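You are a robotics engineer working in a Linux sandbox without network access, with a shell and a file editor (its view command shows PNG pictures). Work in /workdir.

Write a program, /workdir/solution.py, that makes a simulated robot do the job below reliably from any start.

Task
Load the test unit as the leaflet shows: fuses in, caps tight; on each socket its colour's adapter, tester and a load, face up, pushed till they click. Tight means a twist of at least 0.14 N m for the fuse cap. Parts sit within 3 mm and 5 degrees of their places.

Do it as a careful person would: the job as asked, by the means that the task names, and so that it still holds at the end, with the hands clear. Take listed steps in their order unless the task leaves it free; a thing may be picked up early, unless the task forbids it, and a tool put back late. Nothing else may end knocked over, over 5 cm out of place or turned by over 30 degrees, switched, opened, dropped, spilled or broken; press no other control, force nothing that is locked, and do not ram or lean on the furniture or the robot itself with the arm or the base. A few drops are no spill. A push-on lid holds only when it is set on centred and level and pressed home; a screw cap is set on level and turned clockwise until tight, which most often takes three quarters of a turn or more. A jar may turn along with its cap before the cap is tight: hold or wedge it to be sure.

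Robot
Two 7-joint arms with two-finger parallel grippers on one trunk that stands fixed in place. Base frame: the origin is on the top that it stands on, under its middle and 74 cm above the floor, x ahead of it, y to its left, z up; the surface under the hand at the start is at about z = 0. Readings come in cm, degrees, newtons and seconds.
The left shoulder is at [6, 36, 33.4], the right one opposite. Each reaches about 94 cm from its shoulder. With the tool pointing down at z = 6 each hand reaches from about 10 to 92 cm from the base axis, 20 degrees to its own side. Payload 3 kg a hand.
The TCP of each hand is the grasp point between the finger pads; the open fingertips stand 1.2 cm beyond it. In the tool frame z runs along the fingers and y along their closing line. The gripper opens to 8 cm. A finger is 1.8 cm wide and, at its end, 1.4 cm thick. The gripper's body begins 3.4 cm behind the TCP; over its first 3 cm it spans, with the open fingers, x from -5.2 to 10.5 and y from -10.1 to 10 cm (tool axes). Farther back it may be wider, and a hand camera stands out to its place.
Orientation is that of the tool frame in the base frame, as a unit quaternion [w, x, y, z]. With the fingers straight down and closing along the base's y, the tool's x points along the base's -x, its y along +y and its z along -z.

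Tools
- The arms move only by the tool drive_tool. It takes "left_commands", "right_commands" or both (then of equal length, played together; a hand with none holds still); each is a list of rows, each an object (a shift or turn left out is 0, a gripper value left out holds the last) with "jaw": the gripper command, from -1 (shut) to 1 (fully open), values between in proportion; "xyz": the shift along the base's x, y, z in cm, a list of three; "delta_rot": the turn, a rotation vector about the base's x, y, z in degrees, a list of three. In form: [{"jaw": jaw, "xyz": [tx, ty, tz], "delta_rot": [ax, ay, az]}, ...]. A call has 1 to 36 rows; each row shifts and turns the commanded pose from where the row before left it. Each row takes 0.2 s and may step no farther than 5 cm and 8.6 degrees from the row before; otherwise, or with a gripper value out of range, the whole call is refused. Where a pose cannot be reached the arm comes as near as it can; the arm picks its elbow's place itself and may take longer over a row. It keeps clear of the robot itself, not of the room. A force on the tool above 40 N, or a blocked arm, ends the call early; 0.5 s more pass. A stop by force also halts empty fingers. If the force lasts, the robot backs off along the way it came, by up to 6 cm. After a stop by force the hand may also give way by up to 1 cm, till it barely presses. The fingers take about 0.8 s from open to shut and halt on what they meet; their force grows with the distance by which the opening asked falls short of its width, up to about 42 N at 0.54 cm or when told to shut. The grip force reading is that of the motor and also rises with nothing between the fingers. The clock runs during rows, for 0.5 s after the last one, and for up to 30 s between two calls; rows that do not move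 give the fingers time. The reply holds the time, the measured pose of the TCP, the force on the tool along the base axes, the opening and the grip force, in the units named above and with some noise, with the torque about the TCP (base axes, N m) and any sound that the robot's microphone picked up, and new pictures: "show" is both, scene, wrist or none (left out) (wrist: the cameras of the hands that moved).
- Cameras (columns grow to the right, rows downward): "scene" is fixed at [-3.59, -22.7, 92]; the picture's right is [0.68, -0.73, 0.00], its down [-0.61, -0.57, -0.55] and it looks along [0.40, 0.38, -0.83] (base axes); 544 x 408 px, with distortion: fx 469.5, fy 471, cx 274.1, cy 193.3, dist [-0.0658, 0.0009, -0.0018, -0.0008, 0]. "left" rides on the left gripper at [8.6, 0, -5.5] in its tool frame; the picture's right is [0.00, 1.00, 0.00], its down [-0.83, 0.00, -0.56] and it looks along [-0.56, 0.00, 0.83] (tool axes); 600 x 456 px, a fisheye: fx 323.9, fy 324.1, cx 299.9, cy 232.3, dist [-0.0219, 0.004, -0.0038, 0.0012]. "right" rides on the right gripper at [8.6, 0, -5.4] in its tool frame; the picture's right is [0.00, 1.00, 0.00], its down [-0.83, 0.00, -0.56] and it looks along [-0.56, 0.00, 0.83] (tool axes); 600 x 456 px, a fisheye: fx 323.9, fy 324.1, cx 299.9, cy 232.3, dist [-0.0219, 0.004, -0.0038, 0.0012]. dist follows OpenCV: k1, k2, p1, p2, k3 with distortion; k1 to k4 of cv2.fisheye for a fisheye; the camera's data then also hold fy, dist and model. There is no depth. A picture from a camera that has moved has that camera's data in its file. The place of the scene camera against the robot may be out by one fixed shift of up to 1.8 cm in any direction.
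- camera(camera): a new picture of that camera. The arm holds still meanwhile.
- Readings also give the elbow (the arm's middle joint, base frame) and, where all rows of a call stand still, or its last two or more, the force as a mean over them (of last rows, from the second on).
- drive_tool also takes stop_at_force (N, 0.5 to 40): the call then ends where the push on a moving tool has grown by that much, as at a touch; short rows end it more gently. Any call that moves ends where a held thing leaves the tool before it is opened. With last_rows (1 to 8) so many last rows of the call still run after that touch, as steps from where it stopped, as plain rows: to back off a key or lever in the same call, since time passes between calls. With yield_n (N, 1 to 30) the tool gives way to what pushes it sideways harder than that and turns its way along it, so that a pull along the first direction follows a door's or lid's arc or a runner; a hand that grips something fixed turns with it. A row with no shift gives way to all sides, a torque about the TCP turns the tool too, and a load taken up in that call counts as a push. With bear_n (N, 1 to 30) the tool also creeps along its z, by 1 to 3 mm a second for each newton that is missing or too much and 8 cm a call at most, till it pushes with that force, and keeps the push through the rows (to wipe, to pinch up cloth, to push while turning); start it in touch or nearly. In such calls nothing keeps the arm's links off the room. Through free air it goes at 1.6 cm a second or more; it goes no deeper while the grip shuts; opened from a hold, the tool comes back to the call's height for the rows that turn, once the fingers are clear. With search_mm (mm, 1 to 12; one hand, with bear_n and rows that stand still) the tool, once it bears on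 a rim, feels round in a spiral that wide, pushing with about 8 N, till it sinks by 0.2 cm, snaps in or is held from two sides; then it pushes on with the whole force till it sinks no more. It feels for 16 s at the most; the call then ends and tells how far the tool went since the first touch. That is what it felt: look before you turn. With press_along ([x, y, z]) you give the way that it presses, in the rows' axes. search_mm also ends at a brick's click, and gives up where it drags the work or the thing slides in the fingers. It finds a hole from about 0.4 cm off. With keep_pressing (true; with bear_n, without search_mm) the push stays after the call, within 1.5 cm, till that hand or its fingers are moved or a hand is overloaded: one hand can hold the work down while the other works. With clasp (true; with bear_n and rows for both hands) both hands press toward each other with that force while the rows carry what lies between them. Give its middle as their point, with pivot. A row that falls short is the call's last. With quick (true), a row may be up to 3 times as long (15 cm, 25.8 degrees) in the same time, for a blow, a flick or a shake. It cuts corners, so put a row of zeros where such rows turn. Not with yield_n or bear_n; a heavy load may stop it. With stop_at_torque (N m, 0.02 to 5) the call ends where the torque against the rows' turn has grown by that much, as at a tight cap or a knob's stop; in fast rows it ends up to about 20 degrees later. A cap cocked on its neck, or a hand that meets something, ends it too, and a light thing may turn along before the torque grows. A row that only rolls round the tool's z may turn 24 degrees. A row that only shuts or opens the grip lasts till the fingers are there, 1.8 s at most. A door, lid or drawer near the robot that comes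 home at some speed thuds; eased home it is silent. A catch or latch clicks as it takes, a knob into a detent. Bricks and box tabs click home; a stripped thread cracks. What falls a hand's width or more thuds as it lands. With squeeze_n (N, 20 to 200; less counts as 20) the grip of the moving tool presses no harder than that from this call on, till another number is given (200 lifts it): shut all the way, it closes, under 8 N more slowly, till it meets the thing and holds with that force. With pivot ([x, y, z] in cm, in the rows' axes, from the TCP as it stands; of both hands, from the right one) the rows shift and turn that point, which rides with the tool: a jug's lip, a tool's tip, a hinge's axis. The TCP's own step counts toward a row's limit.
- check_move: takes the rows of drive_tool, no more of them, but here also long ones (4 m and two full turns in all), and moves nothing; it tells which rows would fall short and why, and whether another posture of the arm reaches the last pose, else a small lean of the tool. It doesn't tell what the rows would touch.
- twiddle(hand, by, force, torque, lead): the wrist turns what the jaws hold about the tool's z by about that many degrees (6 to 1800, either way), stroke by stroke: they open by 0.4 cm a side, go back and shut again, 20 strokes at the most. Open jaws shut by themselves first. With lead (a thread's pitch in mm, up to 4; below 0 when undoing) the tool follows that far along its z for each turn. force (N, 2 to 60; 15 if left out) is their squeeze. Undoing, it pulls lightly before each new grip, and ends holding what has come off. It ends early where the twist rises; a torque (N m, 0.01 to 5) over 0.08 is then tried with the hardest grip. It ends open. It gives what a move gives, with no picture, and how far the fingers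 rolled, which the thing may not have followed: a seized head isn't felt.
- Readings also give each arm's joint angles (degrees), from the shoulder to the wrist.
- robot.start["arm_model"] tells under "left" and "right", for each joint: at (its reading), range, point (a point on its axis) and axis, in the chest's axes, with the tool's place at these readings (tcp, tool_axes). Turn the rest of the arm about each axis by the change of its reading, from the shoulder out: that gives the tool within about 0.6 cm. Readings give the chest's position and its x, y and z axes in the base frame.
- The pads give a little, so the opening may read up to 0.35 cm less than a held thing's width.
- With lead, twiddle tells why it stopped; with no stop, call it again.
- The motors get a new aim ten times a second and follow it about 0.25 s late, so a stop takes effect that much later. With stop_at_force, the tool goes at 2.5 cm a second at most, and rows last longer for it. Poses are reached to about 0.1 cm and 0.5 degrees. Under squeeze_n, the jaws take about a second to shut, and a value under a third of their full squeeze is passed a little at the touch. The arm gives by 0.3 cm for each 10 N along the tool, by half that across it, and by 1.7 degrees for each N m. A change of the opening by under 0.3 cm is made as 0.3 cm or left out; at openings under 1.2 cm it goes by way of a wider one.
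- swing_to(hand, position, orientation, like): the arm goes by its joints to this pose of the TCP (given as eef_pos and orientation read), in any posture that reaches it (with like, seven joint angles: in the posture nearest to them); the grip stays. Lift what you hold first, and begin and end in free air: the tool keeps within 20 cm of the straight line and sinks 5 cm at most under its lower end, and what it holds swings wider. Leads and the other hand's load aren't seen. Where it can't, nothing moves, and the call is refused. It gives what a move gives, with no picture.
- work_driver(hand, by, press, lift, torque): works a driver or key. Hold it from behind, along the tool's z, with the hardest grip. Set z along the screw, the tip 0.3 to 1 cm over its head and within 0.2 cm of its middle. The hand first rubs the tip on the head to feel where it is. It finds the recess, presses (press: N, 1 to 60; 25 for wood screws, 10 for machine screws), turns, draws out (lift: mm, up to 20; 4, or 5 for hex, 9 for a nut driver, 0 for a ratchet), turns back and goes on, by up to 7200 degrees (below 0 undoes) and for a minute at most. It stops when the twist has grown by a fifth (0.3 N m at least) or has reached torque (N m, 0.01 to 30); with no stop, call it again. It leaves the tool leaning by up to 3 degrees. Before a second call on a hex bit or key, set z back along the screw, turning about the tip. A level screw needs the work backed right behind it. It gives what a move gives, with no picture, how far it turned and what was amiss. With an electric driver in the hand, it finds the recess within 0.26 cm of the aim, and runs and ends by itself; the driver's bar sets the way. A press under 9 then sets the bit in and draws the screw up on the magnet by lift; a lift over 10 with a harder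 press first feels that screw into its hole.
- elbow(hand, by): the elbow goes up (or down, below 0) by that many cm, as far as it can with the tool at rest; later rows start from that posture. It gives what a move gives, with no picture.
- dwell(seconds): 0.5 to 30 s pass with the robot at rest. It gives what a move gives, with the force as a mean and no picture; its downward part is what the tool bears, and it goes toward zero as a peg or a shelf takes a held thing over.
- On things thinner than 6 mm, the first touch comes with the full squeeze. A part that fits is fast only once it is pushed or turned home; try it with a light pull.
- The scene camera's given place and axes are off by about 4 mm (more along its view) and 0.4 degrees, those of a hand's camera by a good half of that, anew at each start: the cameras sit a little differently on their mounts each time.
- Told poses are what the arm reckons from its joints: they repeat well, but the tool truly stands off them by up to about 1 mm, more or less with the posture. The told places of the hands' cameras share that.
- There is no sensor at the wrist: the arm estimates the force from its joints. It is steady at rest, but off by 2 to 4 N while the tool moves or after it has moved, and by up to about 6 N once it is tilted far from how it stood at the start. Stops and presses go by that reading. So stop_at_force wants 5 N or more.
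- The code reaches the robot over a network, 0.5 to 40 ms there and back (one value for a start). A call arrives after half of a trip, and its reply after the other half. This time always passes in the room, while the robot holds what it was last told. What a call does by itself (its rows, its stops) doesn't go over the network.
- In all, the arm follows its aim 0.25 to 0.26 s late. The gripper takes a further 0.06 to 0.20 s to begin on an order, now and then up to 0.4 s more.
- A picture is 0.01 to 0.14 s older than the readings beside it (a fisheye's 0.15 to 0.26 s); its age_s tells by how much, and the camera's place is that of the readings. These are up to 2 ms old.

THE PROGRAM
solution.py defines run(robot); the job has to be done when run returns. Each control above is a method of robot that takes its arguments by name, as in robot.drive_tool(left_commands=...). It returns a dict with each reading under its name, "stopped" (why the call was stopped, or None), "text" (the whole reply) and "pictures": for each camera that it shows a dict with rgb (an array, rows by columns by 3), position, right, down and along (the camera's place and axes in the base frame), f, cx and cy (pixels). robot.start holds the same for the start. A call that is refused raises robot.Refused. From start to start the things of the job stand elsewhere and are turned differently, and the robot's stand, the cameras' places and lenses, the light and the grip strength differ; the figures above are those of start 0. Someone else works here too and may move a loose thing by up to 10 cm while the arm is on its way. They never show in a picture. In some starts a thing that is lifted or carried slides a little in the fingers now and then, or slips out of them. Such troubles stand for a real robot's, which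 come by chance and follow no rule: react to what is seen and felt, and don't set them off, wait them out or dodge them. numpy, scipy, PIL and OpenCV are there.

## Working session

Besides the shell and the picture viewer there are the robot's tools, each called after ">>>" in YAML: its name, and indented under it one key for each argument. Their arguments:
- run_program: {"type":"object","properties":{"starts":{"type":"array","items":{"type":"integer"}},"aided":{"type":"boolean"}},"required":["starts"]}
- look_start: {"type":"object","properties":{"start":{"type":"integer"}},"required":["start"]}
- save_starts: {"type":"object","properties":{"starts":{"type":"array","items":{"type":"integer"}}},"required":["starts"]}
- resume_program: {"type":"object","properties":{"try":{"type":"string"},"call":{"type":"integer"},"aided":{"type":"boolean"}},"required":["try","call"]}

Start 0 reads:
time: 0.0
left_eef_pos: [34.52, 41.02, 30.06]
left_orientation: [0.0, 0.0, 1.0, 0.0]
left_wrist_force: [0.0, 0.0, 0.0]
left_moment: [0.0, 0.0, 0.0]
left_grip_width: 7.99
left_grasp_force: 0.0
left_joint angles: [3.0, -48.7, -12.9, 164.4, -10.7, 64.0, -0.8]
left_elbow: [-12.28, 38.8, 60.28]
right_eef_pos: [47.75, 8.58, 35.86]
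right_orientation: [0.0, 0.0, 1.0, 0.0]
right_wrist_force: [0.0, 0.0, 0.0]
right_moment: [0.0, 0.0, 0.0]
right_grip_width: 7.99
right_grasp_force: 0.1
right_joint angles: [7.1, 13.2, 43.5, 101.8, -9.7, 68.8, 53.3]
right_elbow: [18.2, -28.81, 62.79]
chest position: [-0.01, -0.01, 33.38]
chest axes: [[1.0, 0.0004, 0.0], [-0.0004, 1.0, 0.0], [0.0, 0.0, 1.0]]
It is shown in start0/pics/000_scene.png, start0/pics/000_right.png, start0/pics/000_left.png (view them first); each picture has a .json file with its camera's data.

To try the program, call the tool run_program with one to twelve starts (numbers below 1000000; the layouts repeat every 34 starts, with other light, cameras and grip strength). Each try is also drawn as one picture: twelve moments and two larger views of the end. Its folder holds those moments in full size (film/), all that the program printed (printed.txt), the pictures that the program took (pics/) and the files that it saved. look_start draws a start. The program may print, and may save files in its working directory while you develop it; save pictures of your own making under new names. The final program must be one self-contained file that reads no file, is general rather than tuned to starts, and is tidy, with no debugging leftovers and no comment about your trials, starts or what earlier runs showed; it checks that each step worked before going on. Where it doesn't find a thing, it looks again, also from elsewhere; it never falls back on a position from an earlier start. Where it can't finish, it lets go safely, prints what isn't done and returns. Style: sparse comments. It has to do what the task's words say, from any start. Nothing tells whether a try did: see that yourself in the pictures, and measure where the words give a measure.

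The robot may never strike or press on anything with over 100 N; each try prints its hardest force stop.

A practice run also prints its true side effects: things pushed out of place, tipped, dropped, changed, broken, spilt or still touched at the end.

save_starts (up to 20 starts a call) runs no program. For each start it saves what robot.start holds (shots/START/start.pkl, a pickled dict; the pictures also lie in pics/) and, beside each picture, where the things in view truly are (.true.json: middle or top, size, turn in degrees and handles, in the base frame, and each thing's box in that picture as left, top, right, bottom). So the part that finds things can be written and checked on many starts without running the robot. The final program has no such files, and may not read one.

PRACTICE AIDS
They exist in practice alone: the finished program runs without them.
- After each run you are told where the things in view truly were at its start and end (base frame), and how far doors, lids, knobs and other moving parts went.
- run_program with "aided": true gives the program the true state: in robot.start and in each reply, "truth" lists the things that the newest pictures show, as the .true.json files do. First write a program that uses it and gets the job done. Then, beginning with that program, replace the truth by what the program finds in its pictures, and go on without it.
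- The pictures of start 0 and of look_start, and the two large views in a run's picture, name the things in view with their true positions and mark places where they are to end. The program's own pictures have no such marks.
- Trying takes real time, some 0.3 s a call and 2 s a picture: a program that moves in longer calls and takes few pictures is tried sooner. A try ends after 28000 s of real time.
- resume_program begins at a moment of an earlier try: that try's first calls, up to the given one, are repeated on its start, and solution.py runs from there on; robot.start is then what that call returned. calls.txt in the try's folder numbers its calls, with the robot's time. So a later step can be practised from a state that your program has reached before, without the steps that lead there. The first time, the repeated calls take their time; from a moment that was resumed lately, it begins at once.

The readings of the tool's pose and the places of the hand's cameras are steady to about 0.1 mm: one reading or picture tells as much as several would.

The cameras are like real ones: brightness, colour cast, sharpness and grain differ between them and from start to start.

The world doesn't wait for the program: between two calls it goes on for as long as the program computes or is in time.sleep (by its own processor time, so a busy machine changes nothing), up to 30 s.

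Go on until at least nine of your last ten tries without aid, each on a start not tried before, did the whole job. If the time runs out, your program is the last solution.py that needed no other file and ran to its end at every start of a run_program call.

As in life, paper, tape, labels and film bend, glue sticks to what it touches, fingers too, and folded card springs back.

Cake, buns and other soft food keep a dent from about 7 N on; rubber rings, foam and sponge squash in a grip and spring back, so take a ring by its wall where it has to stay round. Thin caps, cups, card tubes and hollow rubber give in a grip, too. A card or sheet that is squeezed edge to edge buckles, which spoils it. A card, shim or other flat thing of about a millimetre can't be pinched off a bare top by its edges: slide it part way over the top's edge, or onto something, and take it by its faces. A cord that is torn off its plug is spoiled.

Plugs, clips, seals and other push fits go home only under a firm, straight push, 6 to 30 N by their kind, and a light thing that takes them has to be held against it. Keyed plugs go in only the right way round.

```bash
cd /workdir; ls -laR . | head -50; cat start0/pics/*.json; nproc; free -g; python3 -c "import numpy, scipy, cv2, PIL; print(numpy.__version__, scipy.__version__, cv2.__version__, PIL.__version__)"
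```

```text
.:
total 16
drwxr-xr-x  4 agent agent 4096 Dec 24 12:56 .
drwxr-xr-x 22 root  root  4096 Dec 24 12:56 ..
drwxr-xr-x  2 agent agent 4096 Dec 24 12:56 pics
drwxr-xr-x  3 agent agent 4096 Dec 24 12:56 start0

./pics:
total 8
drwxr-xr-x 2 agent agent 4096 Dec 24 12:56 .
drwxr-xr-x 4 agent agent 4096 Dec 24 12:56 ..

./start0:
total 12
drwxr-xr-x 3 agent agent 4096 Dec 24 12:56 .
drwxr-xr-x 4 agent agent 4096 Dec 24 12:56 ..
drwxr-xr-x 2 agent agent 4096 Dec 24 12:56 pics

./start0/pics:
total 1136
drwxr-xr-x 2 agent agent   4096 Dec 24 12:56 .
drwxr-xr-x 3 agent agent   4096 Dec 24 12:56 ..
-rw-r--r-- 1 agent agent    266 Jan  1  1970 000_left.json
-rw-r--r-- 1 agent agent 412994 Jan  1  1970 000_left.png
-rw-r--r-- 1 agent agent    268 Jan  1  1970 000_right.json
-rw-r--r-- 1 agent agent 367263 Jan  1  1970 000_right.png
-rw-r--r-- 1 agent agent    273 Jan  1  1970 000_scene.json
-rw-r--r-- 1 agent agent 359647 Jan  1  1970 000_scene.png
{"position": [25.88, 41.15, 35.4], "right": [-0.0018, 1.0, -0.0009], "down": [0.8267, 0.002, 0.5627], "along": [0.5627, 0.0003, -0.8267], "f": 323.9, "cx": 299.9, "cy": 232.3, "fy": 324.1, "dist": [-0.0219, 0.004, -0.0038, 0.0012], "model": "fisheye", "age_s": 0.18}{"position": [39.31, 8.46, 41.36], "right": [-0.0026, 1.0, -0.0007], "down": [0.8263, 0.0025, 0.5633], "along": [0.5633, 0.0009, -0.8263], "f": 323.9, "cx": 299.9, "cy": 232.3, "fy": 324.1, "dist": [-0.0219, 0.004, -0.0038, 0.0012], "model": "fisheye", "age_s": 0.186}{"position": [-3.59, -22.7, 92.0], "right": [0.6846, -0.7289, 0.0], "down": [-0.6083, -0.5713, -0.551], "along": [0.4016, 0.3772, -0.8345], "f": 469.5, "cx": 274.1, "cy": 193.3, "fy": 471.0, "dist": [-0.0658, 0.0009, -0.0018, -0.0008, 0], "model": "radial", "age_s": 0.027}2
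               total        used        free      shared  buff/cache   available
Mem:               3           0           3           0           0           3
Swap:              0           0           0
2.3.5 1.16.1 4.12.0 12.3.0
```

View /workdir/start0/pics/000_scene.png

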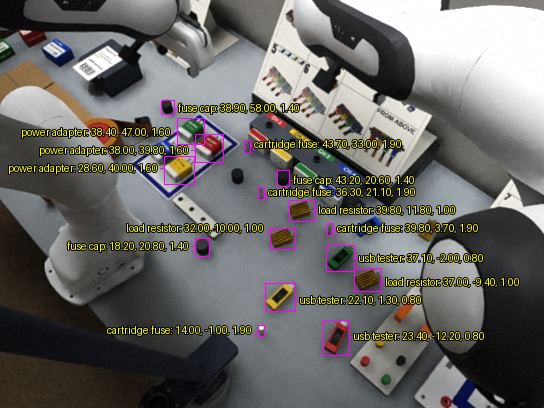

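View /workdir/start0/pics/000_right.png

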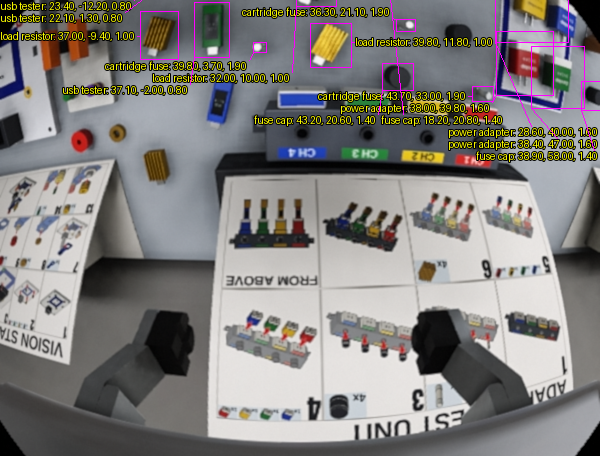

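View /workdir/start0/pics/000_left.png

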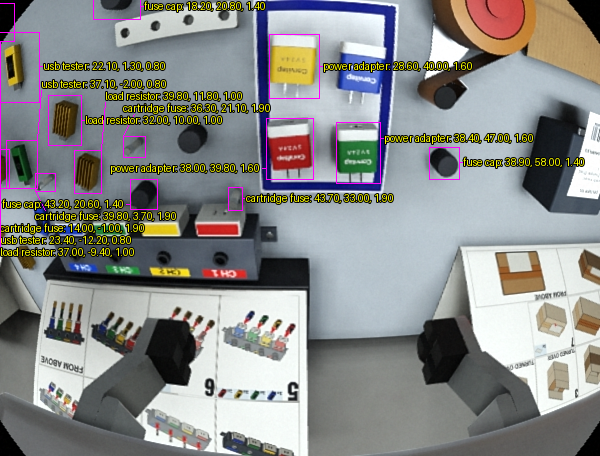

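>>> save_starts:
  starts: [0,1,2,3,4,5,6,7,8,9,10,11,12,13,14,15,16,17,18,19]

```text
shots/0: start.pkl, pics/000_scene.true.json, pics/000_right.true.json, pics/000_left.true.json
shots/1: start.pkl, pics/000_scene.true.json, pics/000_right.true.json, pics/000_left.true.json
shots/2: start.pkl, pics/000_scene.true.json, pics/000_right.true.json, pics/000_left.true.json
shots/3: start.pkl, pics/000_scene.true.json, pics/000_right.true.json, pics/000_left.true.json
shots/4: start.pkl, pics/000_scene.true.json, pics/000_right.true.json, pics/000_left.true.json
shots/5: start.pkl, pics/000_scene.true.json, pics/000_right.true.json, pics/000_left.true.json
shots/6: start.pkl, pics/000_scene.true.json, pics/000_right.true.json, pics/000_left.true.json
shots/7: start.pkl, pics/000_scene.true.json, pics/000_right.true.json, pics/000_left.true.json
shots/8: start.pkl, pics/000_scene.true.json, pics/000_right.true.json, pics/000_left.true.json
shots/9: start.pkl, pics/000_scene.true.json, pics/000_right.true.json, pics/000_left.true.json
shots/10: start.pkl, pics/000_scene.true.json, pics/000_right.true.json, pics/000_left.true.json
shots/11: start.pkl, pics/000_scene.true.json, pics/000_right.true.json, pics/000_left.true.json
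shots/12: start.pkl, pics/000_scene.true.json, pics/000_right.true.json, pics/000_left.true.json
shots/13: start.pkl, pics/000_scene.true.json, pics/000_right.true.json, pics/000_left.true.json
shots/14: start.pkl, pics/000_scene.true.json, pics/000_right.true.json, pics/000_left.true.json
shots/15: start.pkl, pics/000_scene.true.json, pics/000_right.true.json, pics/000_left.true.json
shots/16: start.pkl, pics/000_scene.true.json, pics/000_right.true.json, pics/000_left.true.json
shots/17: start.pkl, pics/000_scene.true.json, pics/000_right.true.json, pics/000_left.true.json
shots/18: start.pkl, pics/000_scene.true.json, pics/000_right.true.json, pics/000_left.true.json
shots/19: start.pkl, pics/000_scene.true.json, pics/000_right.true.json, pics/000_left.true.json
```

>>> look_start:
  start: 1

```text
time: 0.0
left_eef_pos: [46.01, 48.95, 35.85]
left_orientation: [0.0, 0.0, 1.0, 0.0]
left_wrist_force: [0.0, 0.0, 0.0]
left_moment: [0.0, 0.0, 0.0]
left_grip_width: 7.99
left_grasp_force: 0.0
left_joint angles: [-17.8, -23.3, -0.1, 138.9, 0.0, 64.4, -17.9]
left_elbow: [1.29, 34.5, 65.69]
right_eef_pos: [57.43, 9.24, 28.99]
right_orientation: [0.0, 0.0, 1.0, 0.0]
right_wrist_force: [0.0, 0.0, 0.0]
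right_moment: [0.0, 0.0, 0.0]
right_grip_width: 7.99
right_grasp_force: 0.0
right_joint angles: [38.8, 26.2, 3.2, 88.3, -1.6, 65.5, 42.2]
right_elbow: [22.39, -22.31, 58.11]
chest position: [-0.01, 0.01, 33.39]
chest axes: [[1.0, 0.0, 0.0], [0.0, 1.0, 0.0], [0.0, 0.0, 1.0]]
pictures: runs/002_start1/pics/000_scene.png, runs/002_start1/pics/000_right.png, runs/002_start1/pics/000_left.png
```

```bash
cd /workdir; ls -R shots/0; cat shots/0/pics/000_scene.true.json; echo; cat shots/0/pics/000_left.true.json; echo; cat shots/0/pics/000_right.true.json; python3 -c "
import pickle
d=pickle.load(open('shots/0/start.pkl','rb'))
for k,v in d.items():
    if k=='pictures':
        for c,p in v.items(): print(c,{a:(b if a!='rgb' else b.shape) for a,b in p.items()})
    else: print(k,v)
"
```

```text
shots/0:
pics
start.pkl

shots/0/pics:
000_left.json
000_left.png
000_left.true.json
000_right.json
000_right.png
000_right.true.json
000_scene.json
000_scene.png
000_scene.true.json
{"time_s": 0.0, "things": [{"name": "cartridge fuse", "centre": [43.7, 33.0, 1.9], "size": [1.0, 1.0, 3.8], "yaw": 73.0, "tilt": 0, "foot_top_z": [0.0, 3.8], "box": [244, 140, 250, 153]}, {"name": "cartridge fuse", "centre": [39.8, 3.7, 1.9], "size": [1.0, 1.0, 3.8], "yaw": 166.0, "tilt": 0, "foot_top_z": [0.0, 3.8], "box": [327, 223, 333, 235]}, {"name": "cartridge fuse", "centre": [36.3, 21.1, 1.9], "size": [1.0, 1.0, 3.8], "yaw": -79.0, "tilt": 0, "foot_top_z": [0.0, 3.8], "box": [258, 187, 264, 199]}, {"name": "cartridge fuse", "centre": [14.0, -1.0, 1.9], "size": [1.0, 1.0, 3.8], "yaw": -179.0, "tilt": 0, "foot_top_z": [0.0, 3.8], "box": [258, 325, 264, 336]}, {"name": "power adapter", "centre": [38.0, 39.8, 1.6], "size": [4.4, 2.8, 6.6], "yaw": -85.0, "tilt": 90, "foot_top_z": [0.2, 3.0], "box": [195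, 134, 223, 162]}, {"name": "usb tester", "centre": [23.4, -12.2, 0.8], "size": [2.4, 1.6, 6.6], "yaw": -78.0, "tilt": 90, "foot_top_z": [0.0, 1.6], "box": [323, 320, 349, 355]}, {"name": "load resistor", "centre": [32.0, 10.0, 1.0], "size": [2.8, 2.0, 5.2], "yaw": -114.0, "tilt": 90, "foot_top_z": [0.0, 2.0], "box": [270, 228, 295, 249]}, {"name": "fuse cap", "centre": [18.2, 20.8, 1.4], "size": [2.8, 2.8, 2.8], "yaw": -49.0, "tilt": 0, "foot_top_z": [0.0, 2.8], "box": [195, 238, 209, 256]}, {"name": "power adapter", "centre": [28.6, 40.0, 1.6], "size": [4.4, 2.8, 6.6], "yaw": -94.0, "tilt": 90, "foot_top_z": [0.2, 3.0], "box": [164, 156, 194, 184]}, {"name": "usb tester", "centre": [22.1, 1.3, 0.8], "size": [2.4, 1.6, 6.6], "yaw": -91.0, "tilt": 90, "foot_top_z": [0.0, 1.6], "box": [265, 283, 295, 311]}, {"name": "load resistor", "centre": [37.0, -9.4, 1.0], "size": [2.8, 2.0, 5.2], "yaw": -114.0, "tilt": 90, "foot_top_z": [0.0, 2.0], "box": [354, 268, 381, 291]}, {"name": "fuse cap", "centre": [43.2, 20.6, 1.4], "size": [2.8, 2.8, 2.8], "yaw": -102.0, "tilt": 0, "foot_top_z": [0.0, 2.8], "box": [277, 170, 289, 186]}, {"name": "power adapter", "centre": [38.4, 47.0, 1.6], "size": [4.4, 2.8, 6.6], "yaw": -87.0, "tilt": 90, "foot_top_z": [0.2, 3.0], "box": [177, 118, 204, 144]}, {"name": "usb tester", "centre": [37.1, -2.0, 0.8], "size": [2.4, 1.6, 6.6], "yaw": -93.0, "tilt": 90, "foot_top_z": [0.0, 1.6], "box": [326, 245, 354, 271]}, {"name": "load resistor", "centre": [39.8, 11.8, 1.0], "size": [2.8, 2.0, 5.2], "yaw": -117.0, "tilt": 90, "foot_top_z": [0.0, 2.0], "box": [289, 200, 314, 221]}, {"name": "fuse cap", "centre": [38.9, 58.0, 1.4], "size": [2.8, 2.8, 2.8], "yaw": 112.0, "tilt": 0, "foot_top_z": [0.0, 2.8], "box": [161, 100, 174, 114]}]}
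{"time_s": 0.0, "things": [{"name": "cartridge fuse", "centre": [43.7, 33.0, 1.9], "size": [1.0, 1.0, 3.8], "yaw": 73.0, "tilt": 0, "foot_top_z": [0.0, 3.8], "box": [228, 187, 242, 210]}, {"name": "cartridge fuse", "centre": [39.8, 3.7, 1.9], "size": [1.0, 1.0, 3.8], "yaw": 166.0, "tilt": 0, "foot_top_z": [0.0, 3.8], "box": [35, 173, 55, 191]}, {"name": "cartridge fuse", "centre": [36.3, 21.1, 1.9], "size": [1.0, 1.0, 3.8], "yaw": -79.0, "tilt": 0, "foot_top_z": [0.0, 3.8], "box": [123, 136, 145, 157]}, {"name": "cartridge fuse", "centre": [14.0, -1.0, 1.9], "size": [1.0, 1.0, 3.8], "yaw": -179.0, "tilt": 0, "foot_top_z": [0.0, 3.8], "box": [-22, 3, 14, 41]}, {"name": "power adapter", "centre": [38.0, 39.8, 1.6], "size": [4.4, 2.8, 6.6], "yaw": -85.0, "tilt": 90, "foot_top_z": [0.2, 3.0], "box": [266, 118, 313, 179]}, {"name": "usb tester", "centre": [23.4, -12.2, 0.8], "size": [2.4, 1.6, 6.6], "yaw": -78.0, "tilt": 90, "foot_top_z": [0.0, 1.6], "box": [-48, 64, -7, 129]}, {"name": "load resistor", "centre": [32.0, 10.0, 1.0], "size": [2.8, 2.0, 5.2], "yaw": -114.0, "tilt": 90, "foot_top_z": [0.0, 2.0], "box": [48, 95, 81, 145]}, {"name": "fuse cap", "centre": [18.2, 20.8, 1.4], "size": [2.8, 2.8, 2.8], "yaw": -49.0, "tilt": 0, "foot_top_z": [0.0, 2.8], "box": [93, -23, 140, 19]}, {"name": "power adapter", "centre": [28.6, 40.0, 1.6], "size": [4.4, 2.8, 6.6], "yaw": -94.0, "tilt": 90, "foot_top_z": [0.2, 3.0], "box": [269, 34, 319, 98]}, {"name": "usb tester", "centre": [22.1, 1.3, 0.8], "size": [2.4, 1.6, 6.6], "yaw": -91.0, "tilt": 90, "foot_top_z": [0.0, 1.6], "box": [-11, 32, 39, 102]}, {"name": "load resistor", "centre": [37.0, -9.4, 1.0], "size": [2.8, 2.0, 5.2], "yaw": -114.0, "tilt": 90, "foot_top_z": [0.0, 2.0], "box": [-15, 149, 9, 188]}, {"name": "fuse cap", "centre":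 [43.2, 20.6, 1.4], "size": [2.8, 2.8, 2.8], "yaw": -102.0, "tilt": 0, "foot_top_z": [0.0, 2.8], "box": [130, 179, 157, 209]}, {"name": "power adapter", "centre": [38.4, 47.0, 1.6], "size": [4.4, 2.8, 6.6], "yaw": -87.0, "tilt": 90, "foot_top_z": [0.2, 3.0], "box": [336, 122, 380, 183]}, {"name": "usb tester", "centre": [37.1, -2.0, 0.8], "size": [2.4, 1.6, 6.6], "yaw": -93.0, "tilt": 90, "foot_top_z": [0.0, 1.6], "box": [6, 140, 37, 188]}, {"name": "load resistor", "centre": [39.8, 11.8, 1.0], "size": [2.8, 2.0, 5.2], "yaw": -117.0, "tilt": 90, "foot_top_z": [0.0, 2.0], "box": [74, 150, 101, 193]}, {"name": "fuse cap", "centre": [38.9, 58.0, 1.4], "size": [2.8, 2.8, 2.8], "yaw": 112.0, "tilt": 0, "foot_top_z": [0.0, 2.8], "box": [429, 147, 459, 179]}]}
{"time_s": 0.0, "things": [{"name": "cartridge fuse", "centre": [43.7, 33.0, 1.9], "size": [1.0, 1.0, 3.8], "yaw": 73.0, "tilt": 0, "foot_top_z": [0.0, 3.8], "box": [472, 86, 493, 101]}, {"name": "cartridge fuse", "centre": [39.8, 3.7, 1.9], "size": [1.0, 1.0, 3.8], "yaw": 166.0, "tilt": 0, "foot_top_z": [0.0, 3.8], "box": [253, 42, 266, 52]}, {"name": "cartridge fuse", "centre": [36.3, 21.1, 1.9], "size": [1.0, 1.0, 3.8], "yaw": -79.0, "tilt": 0, "foot_top_z": [0.0, 3.8], "box": [396, 19, 415, 31]}, {"name": "cartridge fuse", "centre": [14.0, -1.0, 1.9], "size": [1.0, 1.0, 3.8], "yaw": -179.0, "tilt": 0, "foot_top_z": [0.0, 3.8]}, {"name": "power adapter", "centre": [38.0, 39.8, 1.6], "size": [4.4, 2.8, 6.6], "yaw": -85.0, "tilt": 90, "foot_top_z": [0.2, 3.0], "box": [496, 31, 553, 95]}, {"name": "usb tester", "centre": [23.4, -12.2, 0.8], "size": [2.4, 1.6, 6.6], "yaw": -78.0, "tilt": 90, "foot_top_z": [0.0, 1.6], "box": [100, -82, 169, -17]}, {"name": "load resistor", "centre": [32.0, 10.0, 1.0], "size": [2.8, 2.0, 5.2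], "yaw": -114.0, "tilt": 90, "foot_top_z": [0.0, 2.0], "box": [296, -38, 336, 6]}, {"name": "fuse cap", "centre": [18.2, 20.8, 1.4], "size": [2.8, 2.8, 2.8], "yaw": -49.0, "tilt": 0, "foot_top_z": [0.0, 2.8], "box": [381, -115, 425, -82]}, {"name": "power adapter", "centre": [28.6, 40.0, 1.6], "size": [4.4, 2.8, 6.6], "yaw": -94.0, "tilt": 90, "foot_top_z": [0.2, 3.0], "box": [495, -34, 568, 42]}, {"name": "usb tester", "centre": [22.1, 1.3, 0.8], "size": [2.4, 1.6, 6.6], "yaw": -91.0, "tilt": 90, "foot_top_z": [0.0, 1.6], "box": [216, -104, 257, -55]}, {"name": "load resistor", "centre": [37.0, -9.4, 1.0], "size": [2.8, 2.0, 5.2], "yaw": -114.0, "tilt": 90, "foot_top_z": [0.0, 2.0], "box": [140, 11, 178, 59]}, {"name": "fuse cap", "centre": [43.2, 20.6, 1.4], "size": [2.8, 2.8, 2.8], "yaw": -102.0, "tilt": 0, "foot_top_z": [0.0, 2.8], "box": [382, 63, 413, 90]}, {"name": "power adapter", "centre": [38.4, 47.0, 1.6], "size": [4.4, 2.8, 6.6], "yaw": -87.0, "tilt": 90, "foot_top_z": [0.2, 3.0], "box": [531, 46, 584, 108]}, {"name": "usb tester", "centre": [37.1, -2.0, 0.8], "size": [2.4, 1.6, 6.6], "yaw": -93.0, "tilt": 90, "foot_top_z": [0.0, 1.6], "box": [194, 2, 229, 57]}, {"name": "load resistor", "centre": [39.8, 11.8, 1.0], "size": [2.8, 2.0, 5.2], "yaw": -117.0, "tilt": 90, "foot_top_z": [0.0, 2.0], "box": [310, 23, 351, 67]}, {"name": "fuse cap", "centre": [38.9, 58.0, 1.4], "size": [2.8, 2.8, 2.8], "yaw": 112.0, "tilt": 0, "foot_top_z": [0.0, 2.8], "box": [581, 81, 607, 110]}]}stopped None
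text time: 0.0
left_eef_pos: [34.52, 41.02, 30.06]
left_orientation: [0.0, 0.0, 1.0, 0.0]
left_wrist_force: [0.0, 0.0, 0.0]
left_moment: [0.0, 0.0, 0.0]
left_grip_width: 7.99
left_grasp_force: 0.0
left_joint angles: [3.0, -48.7, -12.9, 164.4, -10.7, 64.0, -0.8]
left_elbow: [-12.28, 38.8, 60.28]
right_eef_pos: [47.75, 8.58, 35.86]
right_orientation: [0.0, 0.0, 1.0, 0.0]
right_wrist_force: [0.0, 0.0, 0.0]
right_moment: [0.0, 0.0, 0.0]
right_grip_width: 7.99
right_grasp_force: 0.1
right_joint angles: [7.1, 13.2, 43.5, 101.8, -9.7, 68.8, 53.3]
right_elbow: [18.2, -28.81, 62.79]
chest position: [-0.01, -0.01, 33.38]
chest axes: [[1.0, 0.0004, 0.0], [-0.0004, 1.0, 0.0], [0.0, 0.0, 1.0]]
time 0.0
left_eef_pos [34.52, 41.02, 30.06]
left_orientation [0.0, 0.0, 1.0, 0.0]
left_wrist_force [0.0, 0.0, 0.0]
left_moment [0.0, 0.0, 0.0]
left_grip_width 7.99
left_grasp_force 0.0
left_joint angles [3.0, -48.7, -12.9, 164.4, -10.7, 64.0, -0.8]
left_elbow [-12.28, 38.8, 60.28]
right_eef_pos [47.75, 8.58, 35.86]
right_orientation [0.0, 0.0, 1.0, 0.0]
right_wrist_force [0.0, 0.0, 0.0]
right_moment [0.0, 0.0, 0.0]
right_grip_width 7.99
right_grasp_force 0.1
right_joint angles [7.1, 13.2, 43.5, 101.8, -9.7, 68.8, 53.3]
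right_elbow [18.2, -28.81, 62.79]
chest position [-0.01, -0.01, 33.38]
chest axes [[1.0, 0.0004, 0.0], [-0.0004, 1.0, 0.0], [0.0, 0.0, 1.0]]
scene {'position': array([ -3.59, -22.7 ,  92.  ]), 'right': array([ 0.6846, -0.7289,  0.    ]), 'down': array([-0.6083, -0.5713, -0.551 ]), 'along': array([ 0.4016,  0.3772, -0.8345]), 'f': 469.5, 'cx': 274.1, 'cy': 193.3, 'fy': 471.0, 'dist': array([-0.0658,  0.0009, -0.0018, -0.0008,  0.    ]), 'model': 'radial', 'age_s': 0.027, 'rgb': (408, 544, 3)}
right {'position': array([39.31,  8.46, 41.36]), 'right': array([-2.6e-03,  1.0e+00, -7.0e-04]), 'down': array([0.8263, 0.0025, 0.5633]), 'along': array([ 0.5633,  0.0009, -0.8263]), 'f': 323.9, 'cx': 299.9, 'cy': 232.3, 'fy': 324.1, 'dist': array([-0.0219,  0.004 , -0.0038,  0.0012]), 'model': 'fisheye', 'age_s': 0.186, 'rgb': (456, 600, 3)}
left {'position': array([25.88, 41.15, 35.4 ]), 'right': array([-1.8e-03,  1.0e+00, -9.0e-04]), 'down': array([0.8267, 0.002 , 0.5627]), 'along': array([ 5.627e-01,  3.000e-04, -8.267e-01]), 'f': 323.9, 'cx': 299.9, 'cy': 232.3, 'fy': 324.1, 'dist': array([-0.0219,  0.004 , -0.0038,  0.0012]), 'model': 'fisheye', 'age_s': 0.18, 'rgb': (456, 600, 3)}
arm_model {'left': {'at': [3.0, -48.72, -12.87, 164.37, -10.74, 64.02, -0.84], 'range': [[-164.0, 164.0], [-99.0, 99.0], [-164.0, 164.0], [6.0, 174.0], [-164.0, 164.0], [-33.0, 179.0], [-209.0, 119.0]], 'point': [[6.0, 36.0, 0.0], [6.0, 36.0, 0.0], [-17.72, 37.24, 20.85], [-12.32, 38.8, 26.9], [25.72, 40.89, 17.36], [25.72, 40.89, 17.36], [34.52, 41.01, 6.66]], 'axis': [[0.0, 0.0, -1.0], [0.0523, 0.9986, 0.0], [0.7505, -0.0393, -0.6597], [-0.0957, 0.9812, -0.1674], [-0.8989, -0.013, 0.438], [-0.0144, 0.9999, 0.0002], [0.0, -0.0002, 1.0]], 'slides': [False, False, False, False, False, False, False], 'tcp':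 [34.52, 41.02, -3.34], 'tool_axes': [[-1.0, 0.0003, 0.0], [0.0003, 1.0, 0.0002], [0.0, 0.0002, -1.0]]}, 'right': {'at': [7.1, 13.17, 43.46, 101.76, -9.67, 68.84, 53.29], 'range': [[-164.0, 164.0], [-99.0, 99.0], [-164.0, 164.0], [6.0, 174.0], [-164.0, 164.0], [-33.0, 179.0], [-209.0, 119.0]], 'point': [[6.0, -36.0, 0.0], [6.0, -36.0, 0.0], [13.14, -35.11, 30.77], [18.23, -28.76, 29.41], [42.49, 1.49, 23.16], [42.49, 1.49, 23.16], [47.75, 8.55, 12.46]], 'axis': [[0.0, 0.0, 1.0], [-0.1236, 0.9923, 0.0], [0.2261, 0.0281, 0.9737], [-0.7543, 0.6375, 0.1567], [0.5573, 0.748, -0.3604], [-0.8019, 0.5974, -0.0001], [0.0004, 0.0005, -1.0]], 'slides': [False, False, False, False, False, False, False], 'tcp': [47.76, 8.55, 2.46], 'tool_axes': [[-1.0, -0.0004, -0.0004], [-0.0004, 1.0, 0.0005], [0.0004, 0.0005, -1.0]]}}
```

View /workdir/runs/002_start1/pics/000_scene.png

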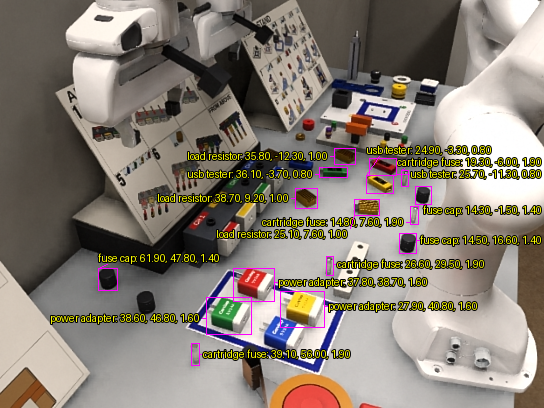

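```bash
cd /workdir; mkdir -p v; cat > tools.py <<'E'
import cv2, numpy as np, sys
def montage(paths, out, cols=2, scale=1.0):
    ims=[cv2.imread(p) if isinstance(p,str) else p for p in paths]
    ims=[cv2.resize(i,None,fx=scale,fy=scale,interpolation=cv2.INTER_CUBIC if scale>1 else cv2.INTER_AREA) for i in ims]
    h=max(i.shape[0] for i in ims); w=max(i.shape[1] for i in ims)
    rows=(len(ims)+cols-1)//cols
    M=np.zeros((rows*h,cols*w,3),np.uint8)
    for k,i in enumerate(ims):
        M[(k//cols)*h:(k//cols)*h+i.shape[0],(k%cols)*w:(k%cols)*w+i.shape[1]]=i
    cv2.imwrite(out,M)
E
python3 -c "
from tools import *
montage(['shots/0/pics/000_right.png'],'v/a.png',1,2.5)
montage(['shots/0/pics/000_left.png'],'v/b.png',1,2.5)
montage(['shots/%d/pics/000_scene.png'%i for i in range(12)],'v/c.png',3,1)
"
```

```text
(no output)
```

View /workdir/v/a.png

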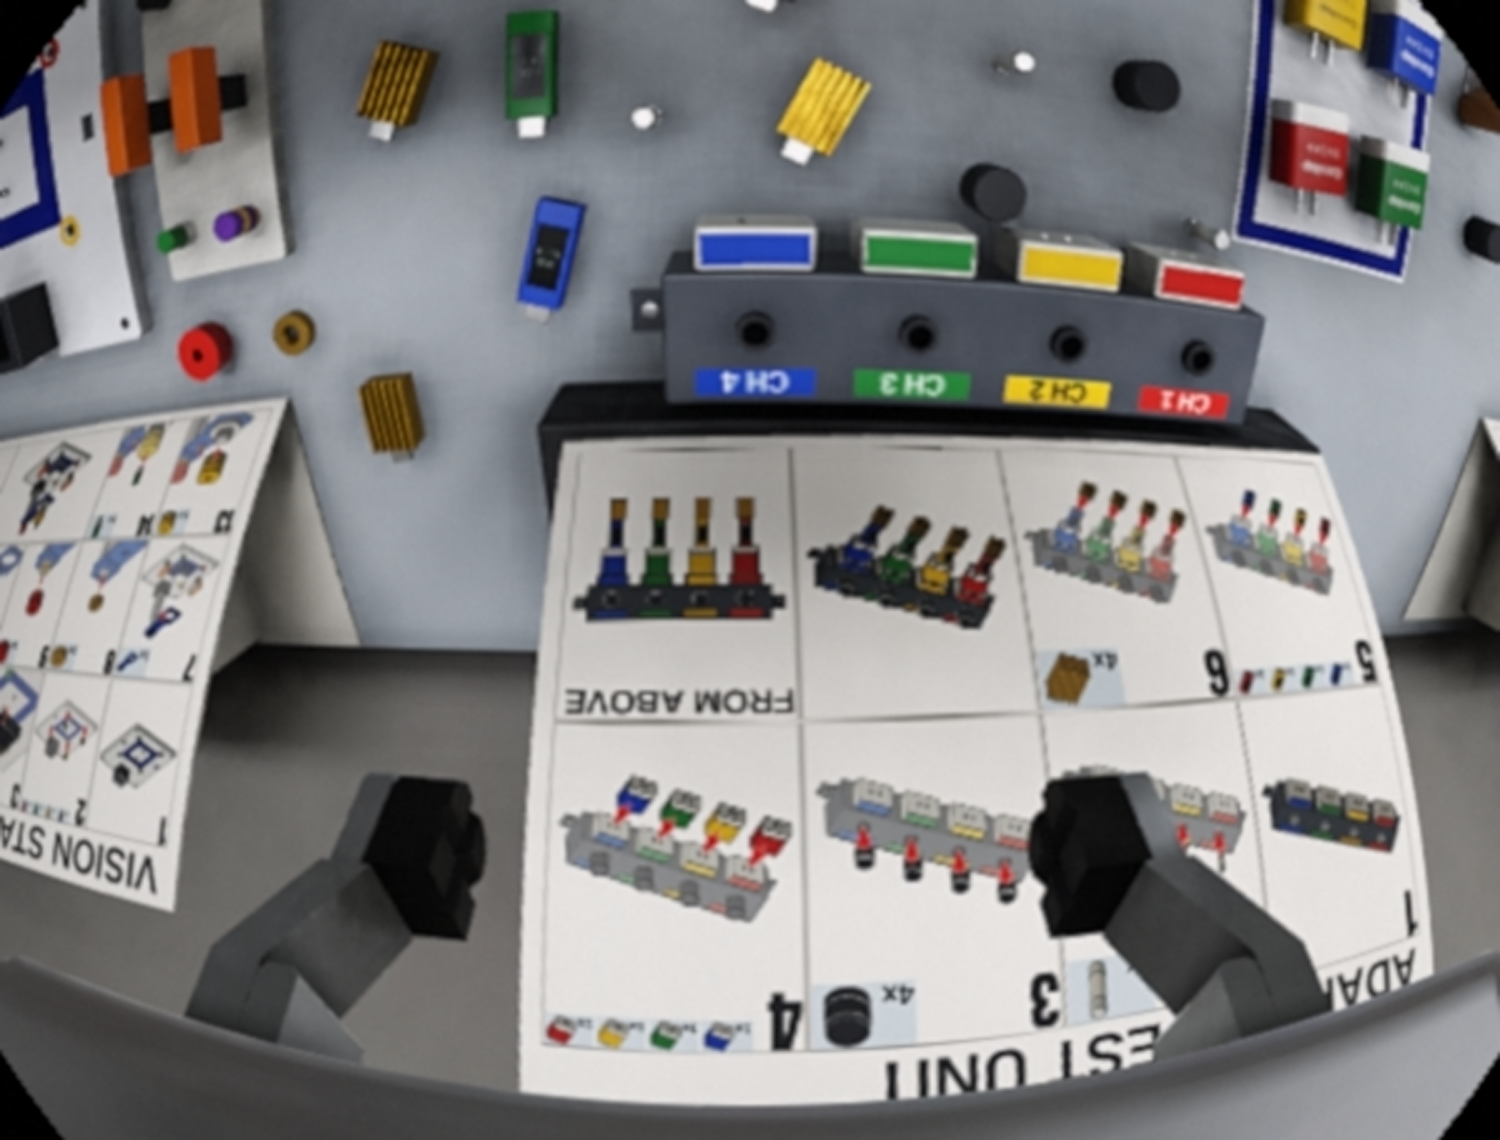

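View /workdir/v/b.png

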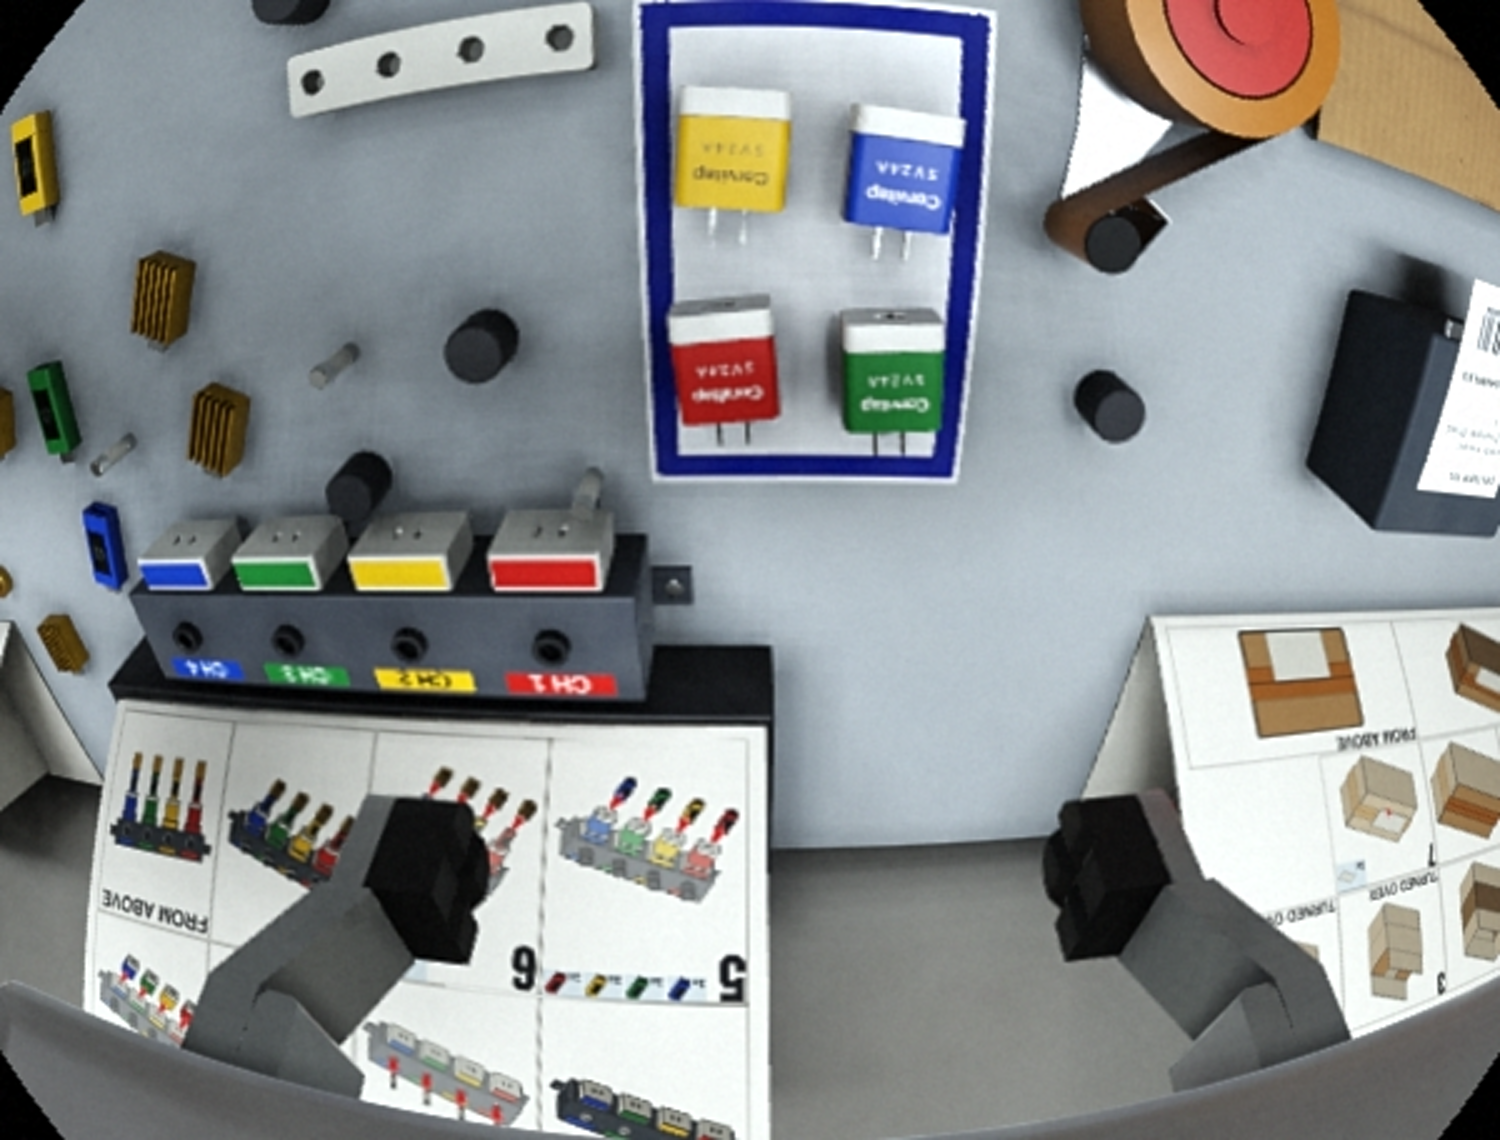

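View /workdir/v/c.png

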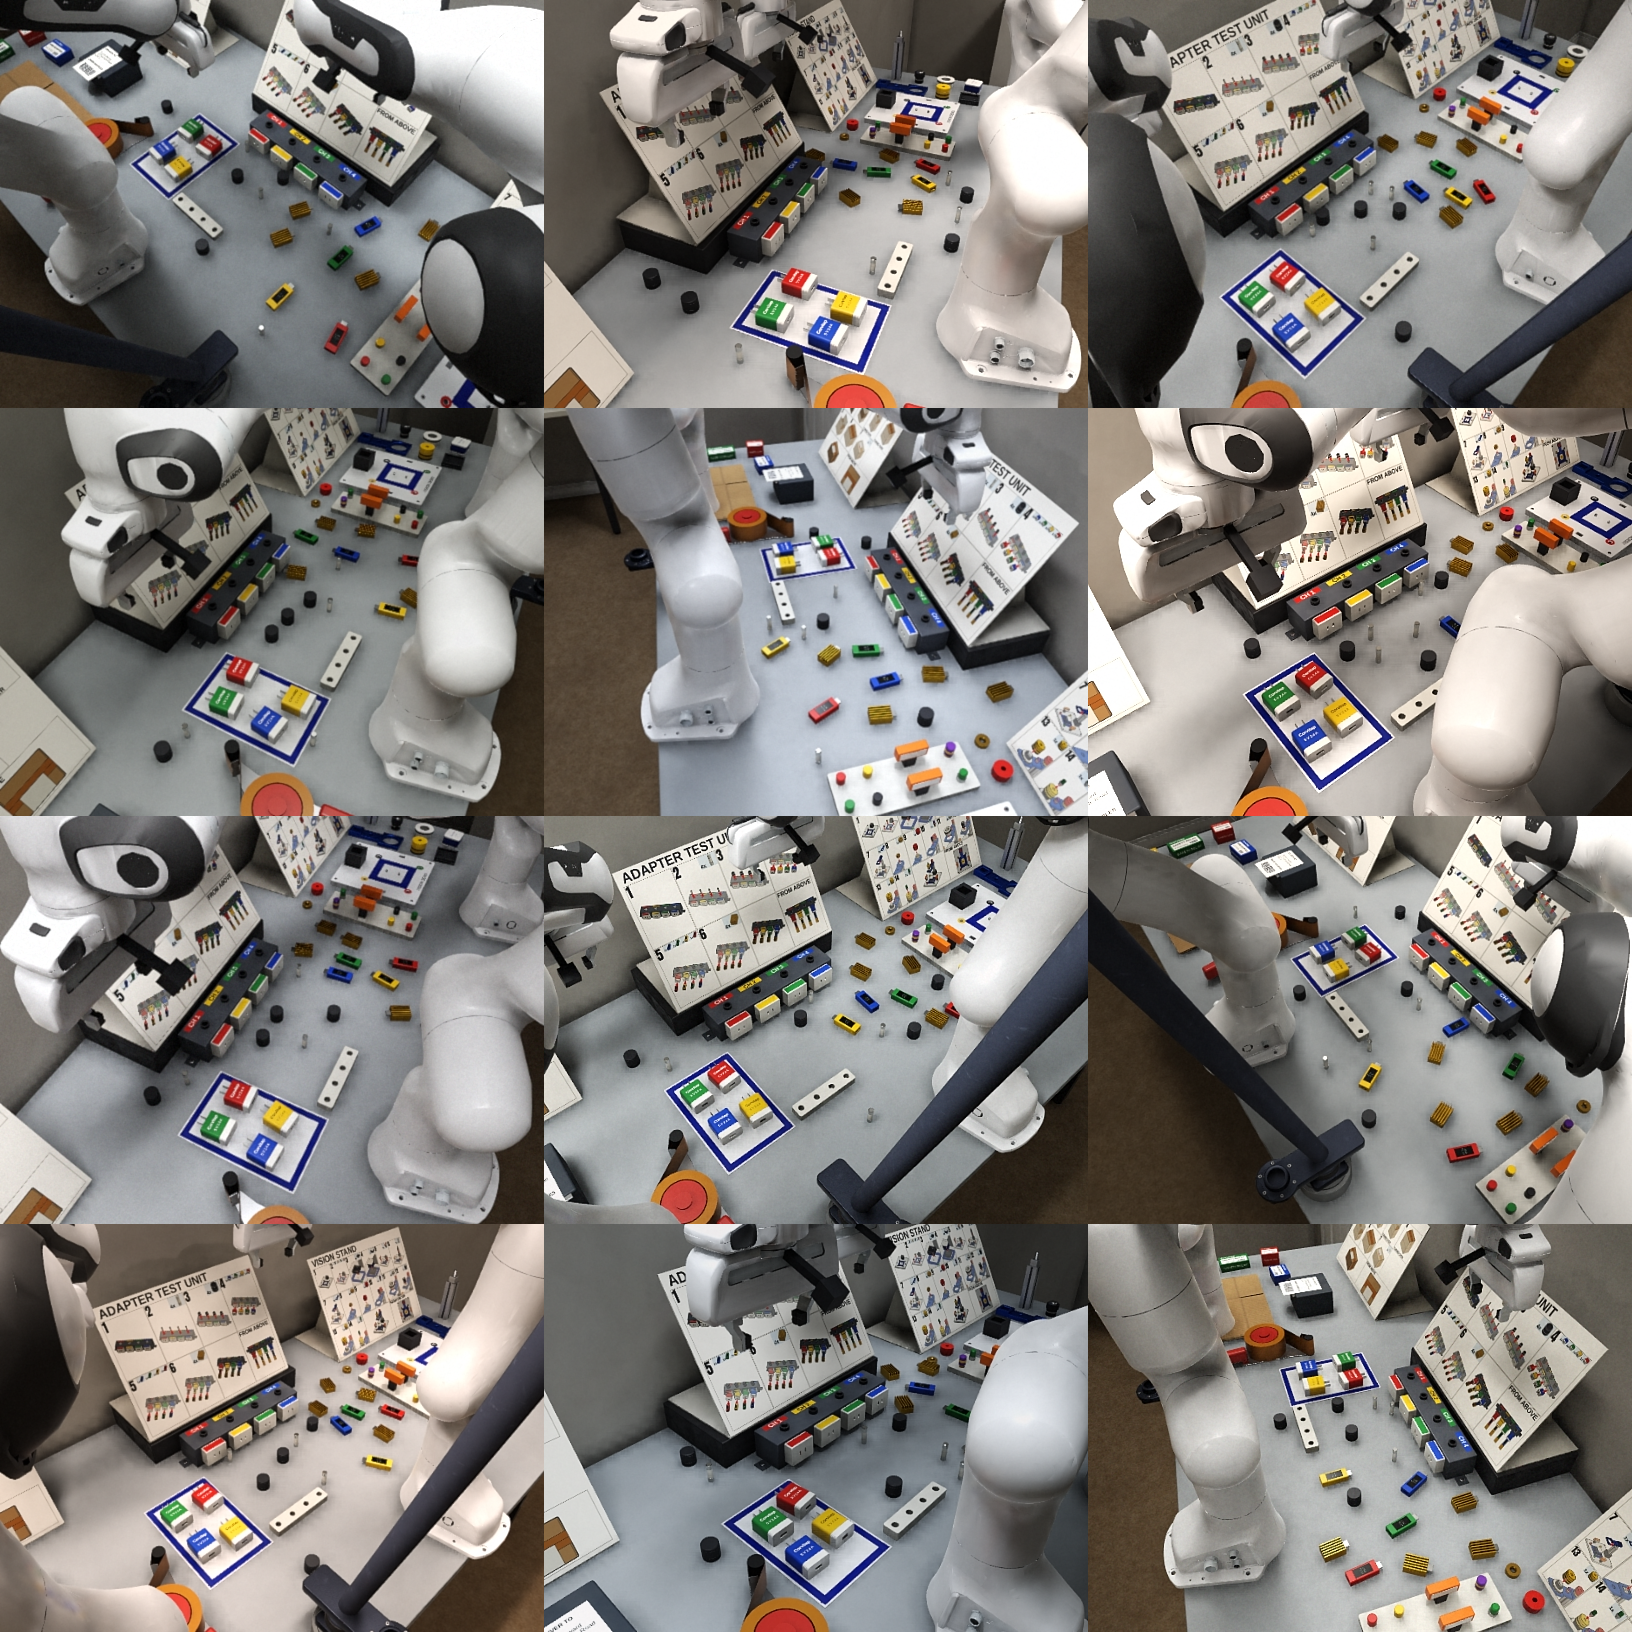

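>>> save_starts:
  starts: [20,21,22,23,24,25,26,27,28,29,30,31,32,33]

```text
shots/20: start.pkl, pics/000_scene.true.json, pics/000_right.true.json, pics/000_left.true.json
shots/21: start.pkl, pics/000_scene.true.json, pics/000_right.true.json, pics/000_left.true.json
shots/22: start.pkl, pics/000_scene.true.json, pics/000_right.true.json, pics/000_left.true.json
shots/23: start.pkl, pics/000_scene.true.json, pics/000_right.true.json, pics/000_left.true.json
shots/24: start.pkl, pics/000_scene.true.json, pics/000_right.true.json, pics/000_left.true.json
shots/25: start.pkl, pics/000_scene.true.json, pics/000_right.true.json, pics/000_left.true.json
shots/26: start.pkl, pics/000_scene.true.json, pics/000_right.true.json, pics/000_left.true.json
shots/27: start.pkl, pics/000_scene.true.json, pics/000_right.true.json, pics/000_left.true.json
shots/28: start.pkl, pics/000_scene.true.json, pics/000_right.true.json, pics/000_left.true.json
shots/29: start.pkl, pics/000_scene.true.json, pics/000_right.true.json, pics/000_left.true.json
shots/30: start.pkl, pics/000_scene.true.json, pics/000_right.true.json, pics/000_left.true.json
shots/31: start.pkl, pics/000_scene.true.json, pics/000_right.true.json, pics/000_left.true.json
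shots/32: start.pkl, pics/000_scene.true.json, pics/000_right.true.json, pics/000_left.true.json
shots/33: start.pkl, pics/000_scene.true.json, pics/000_right.true.json, pics/000_left.true.json
```

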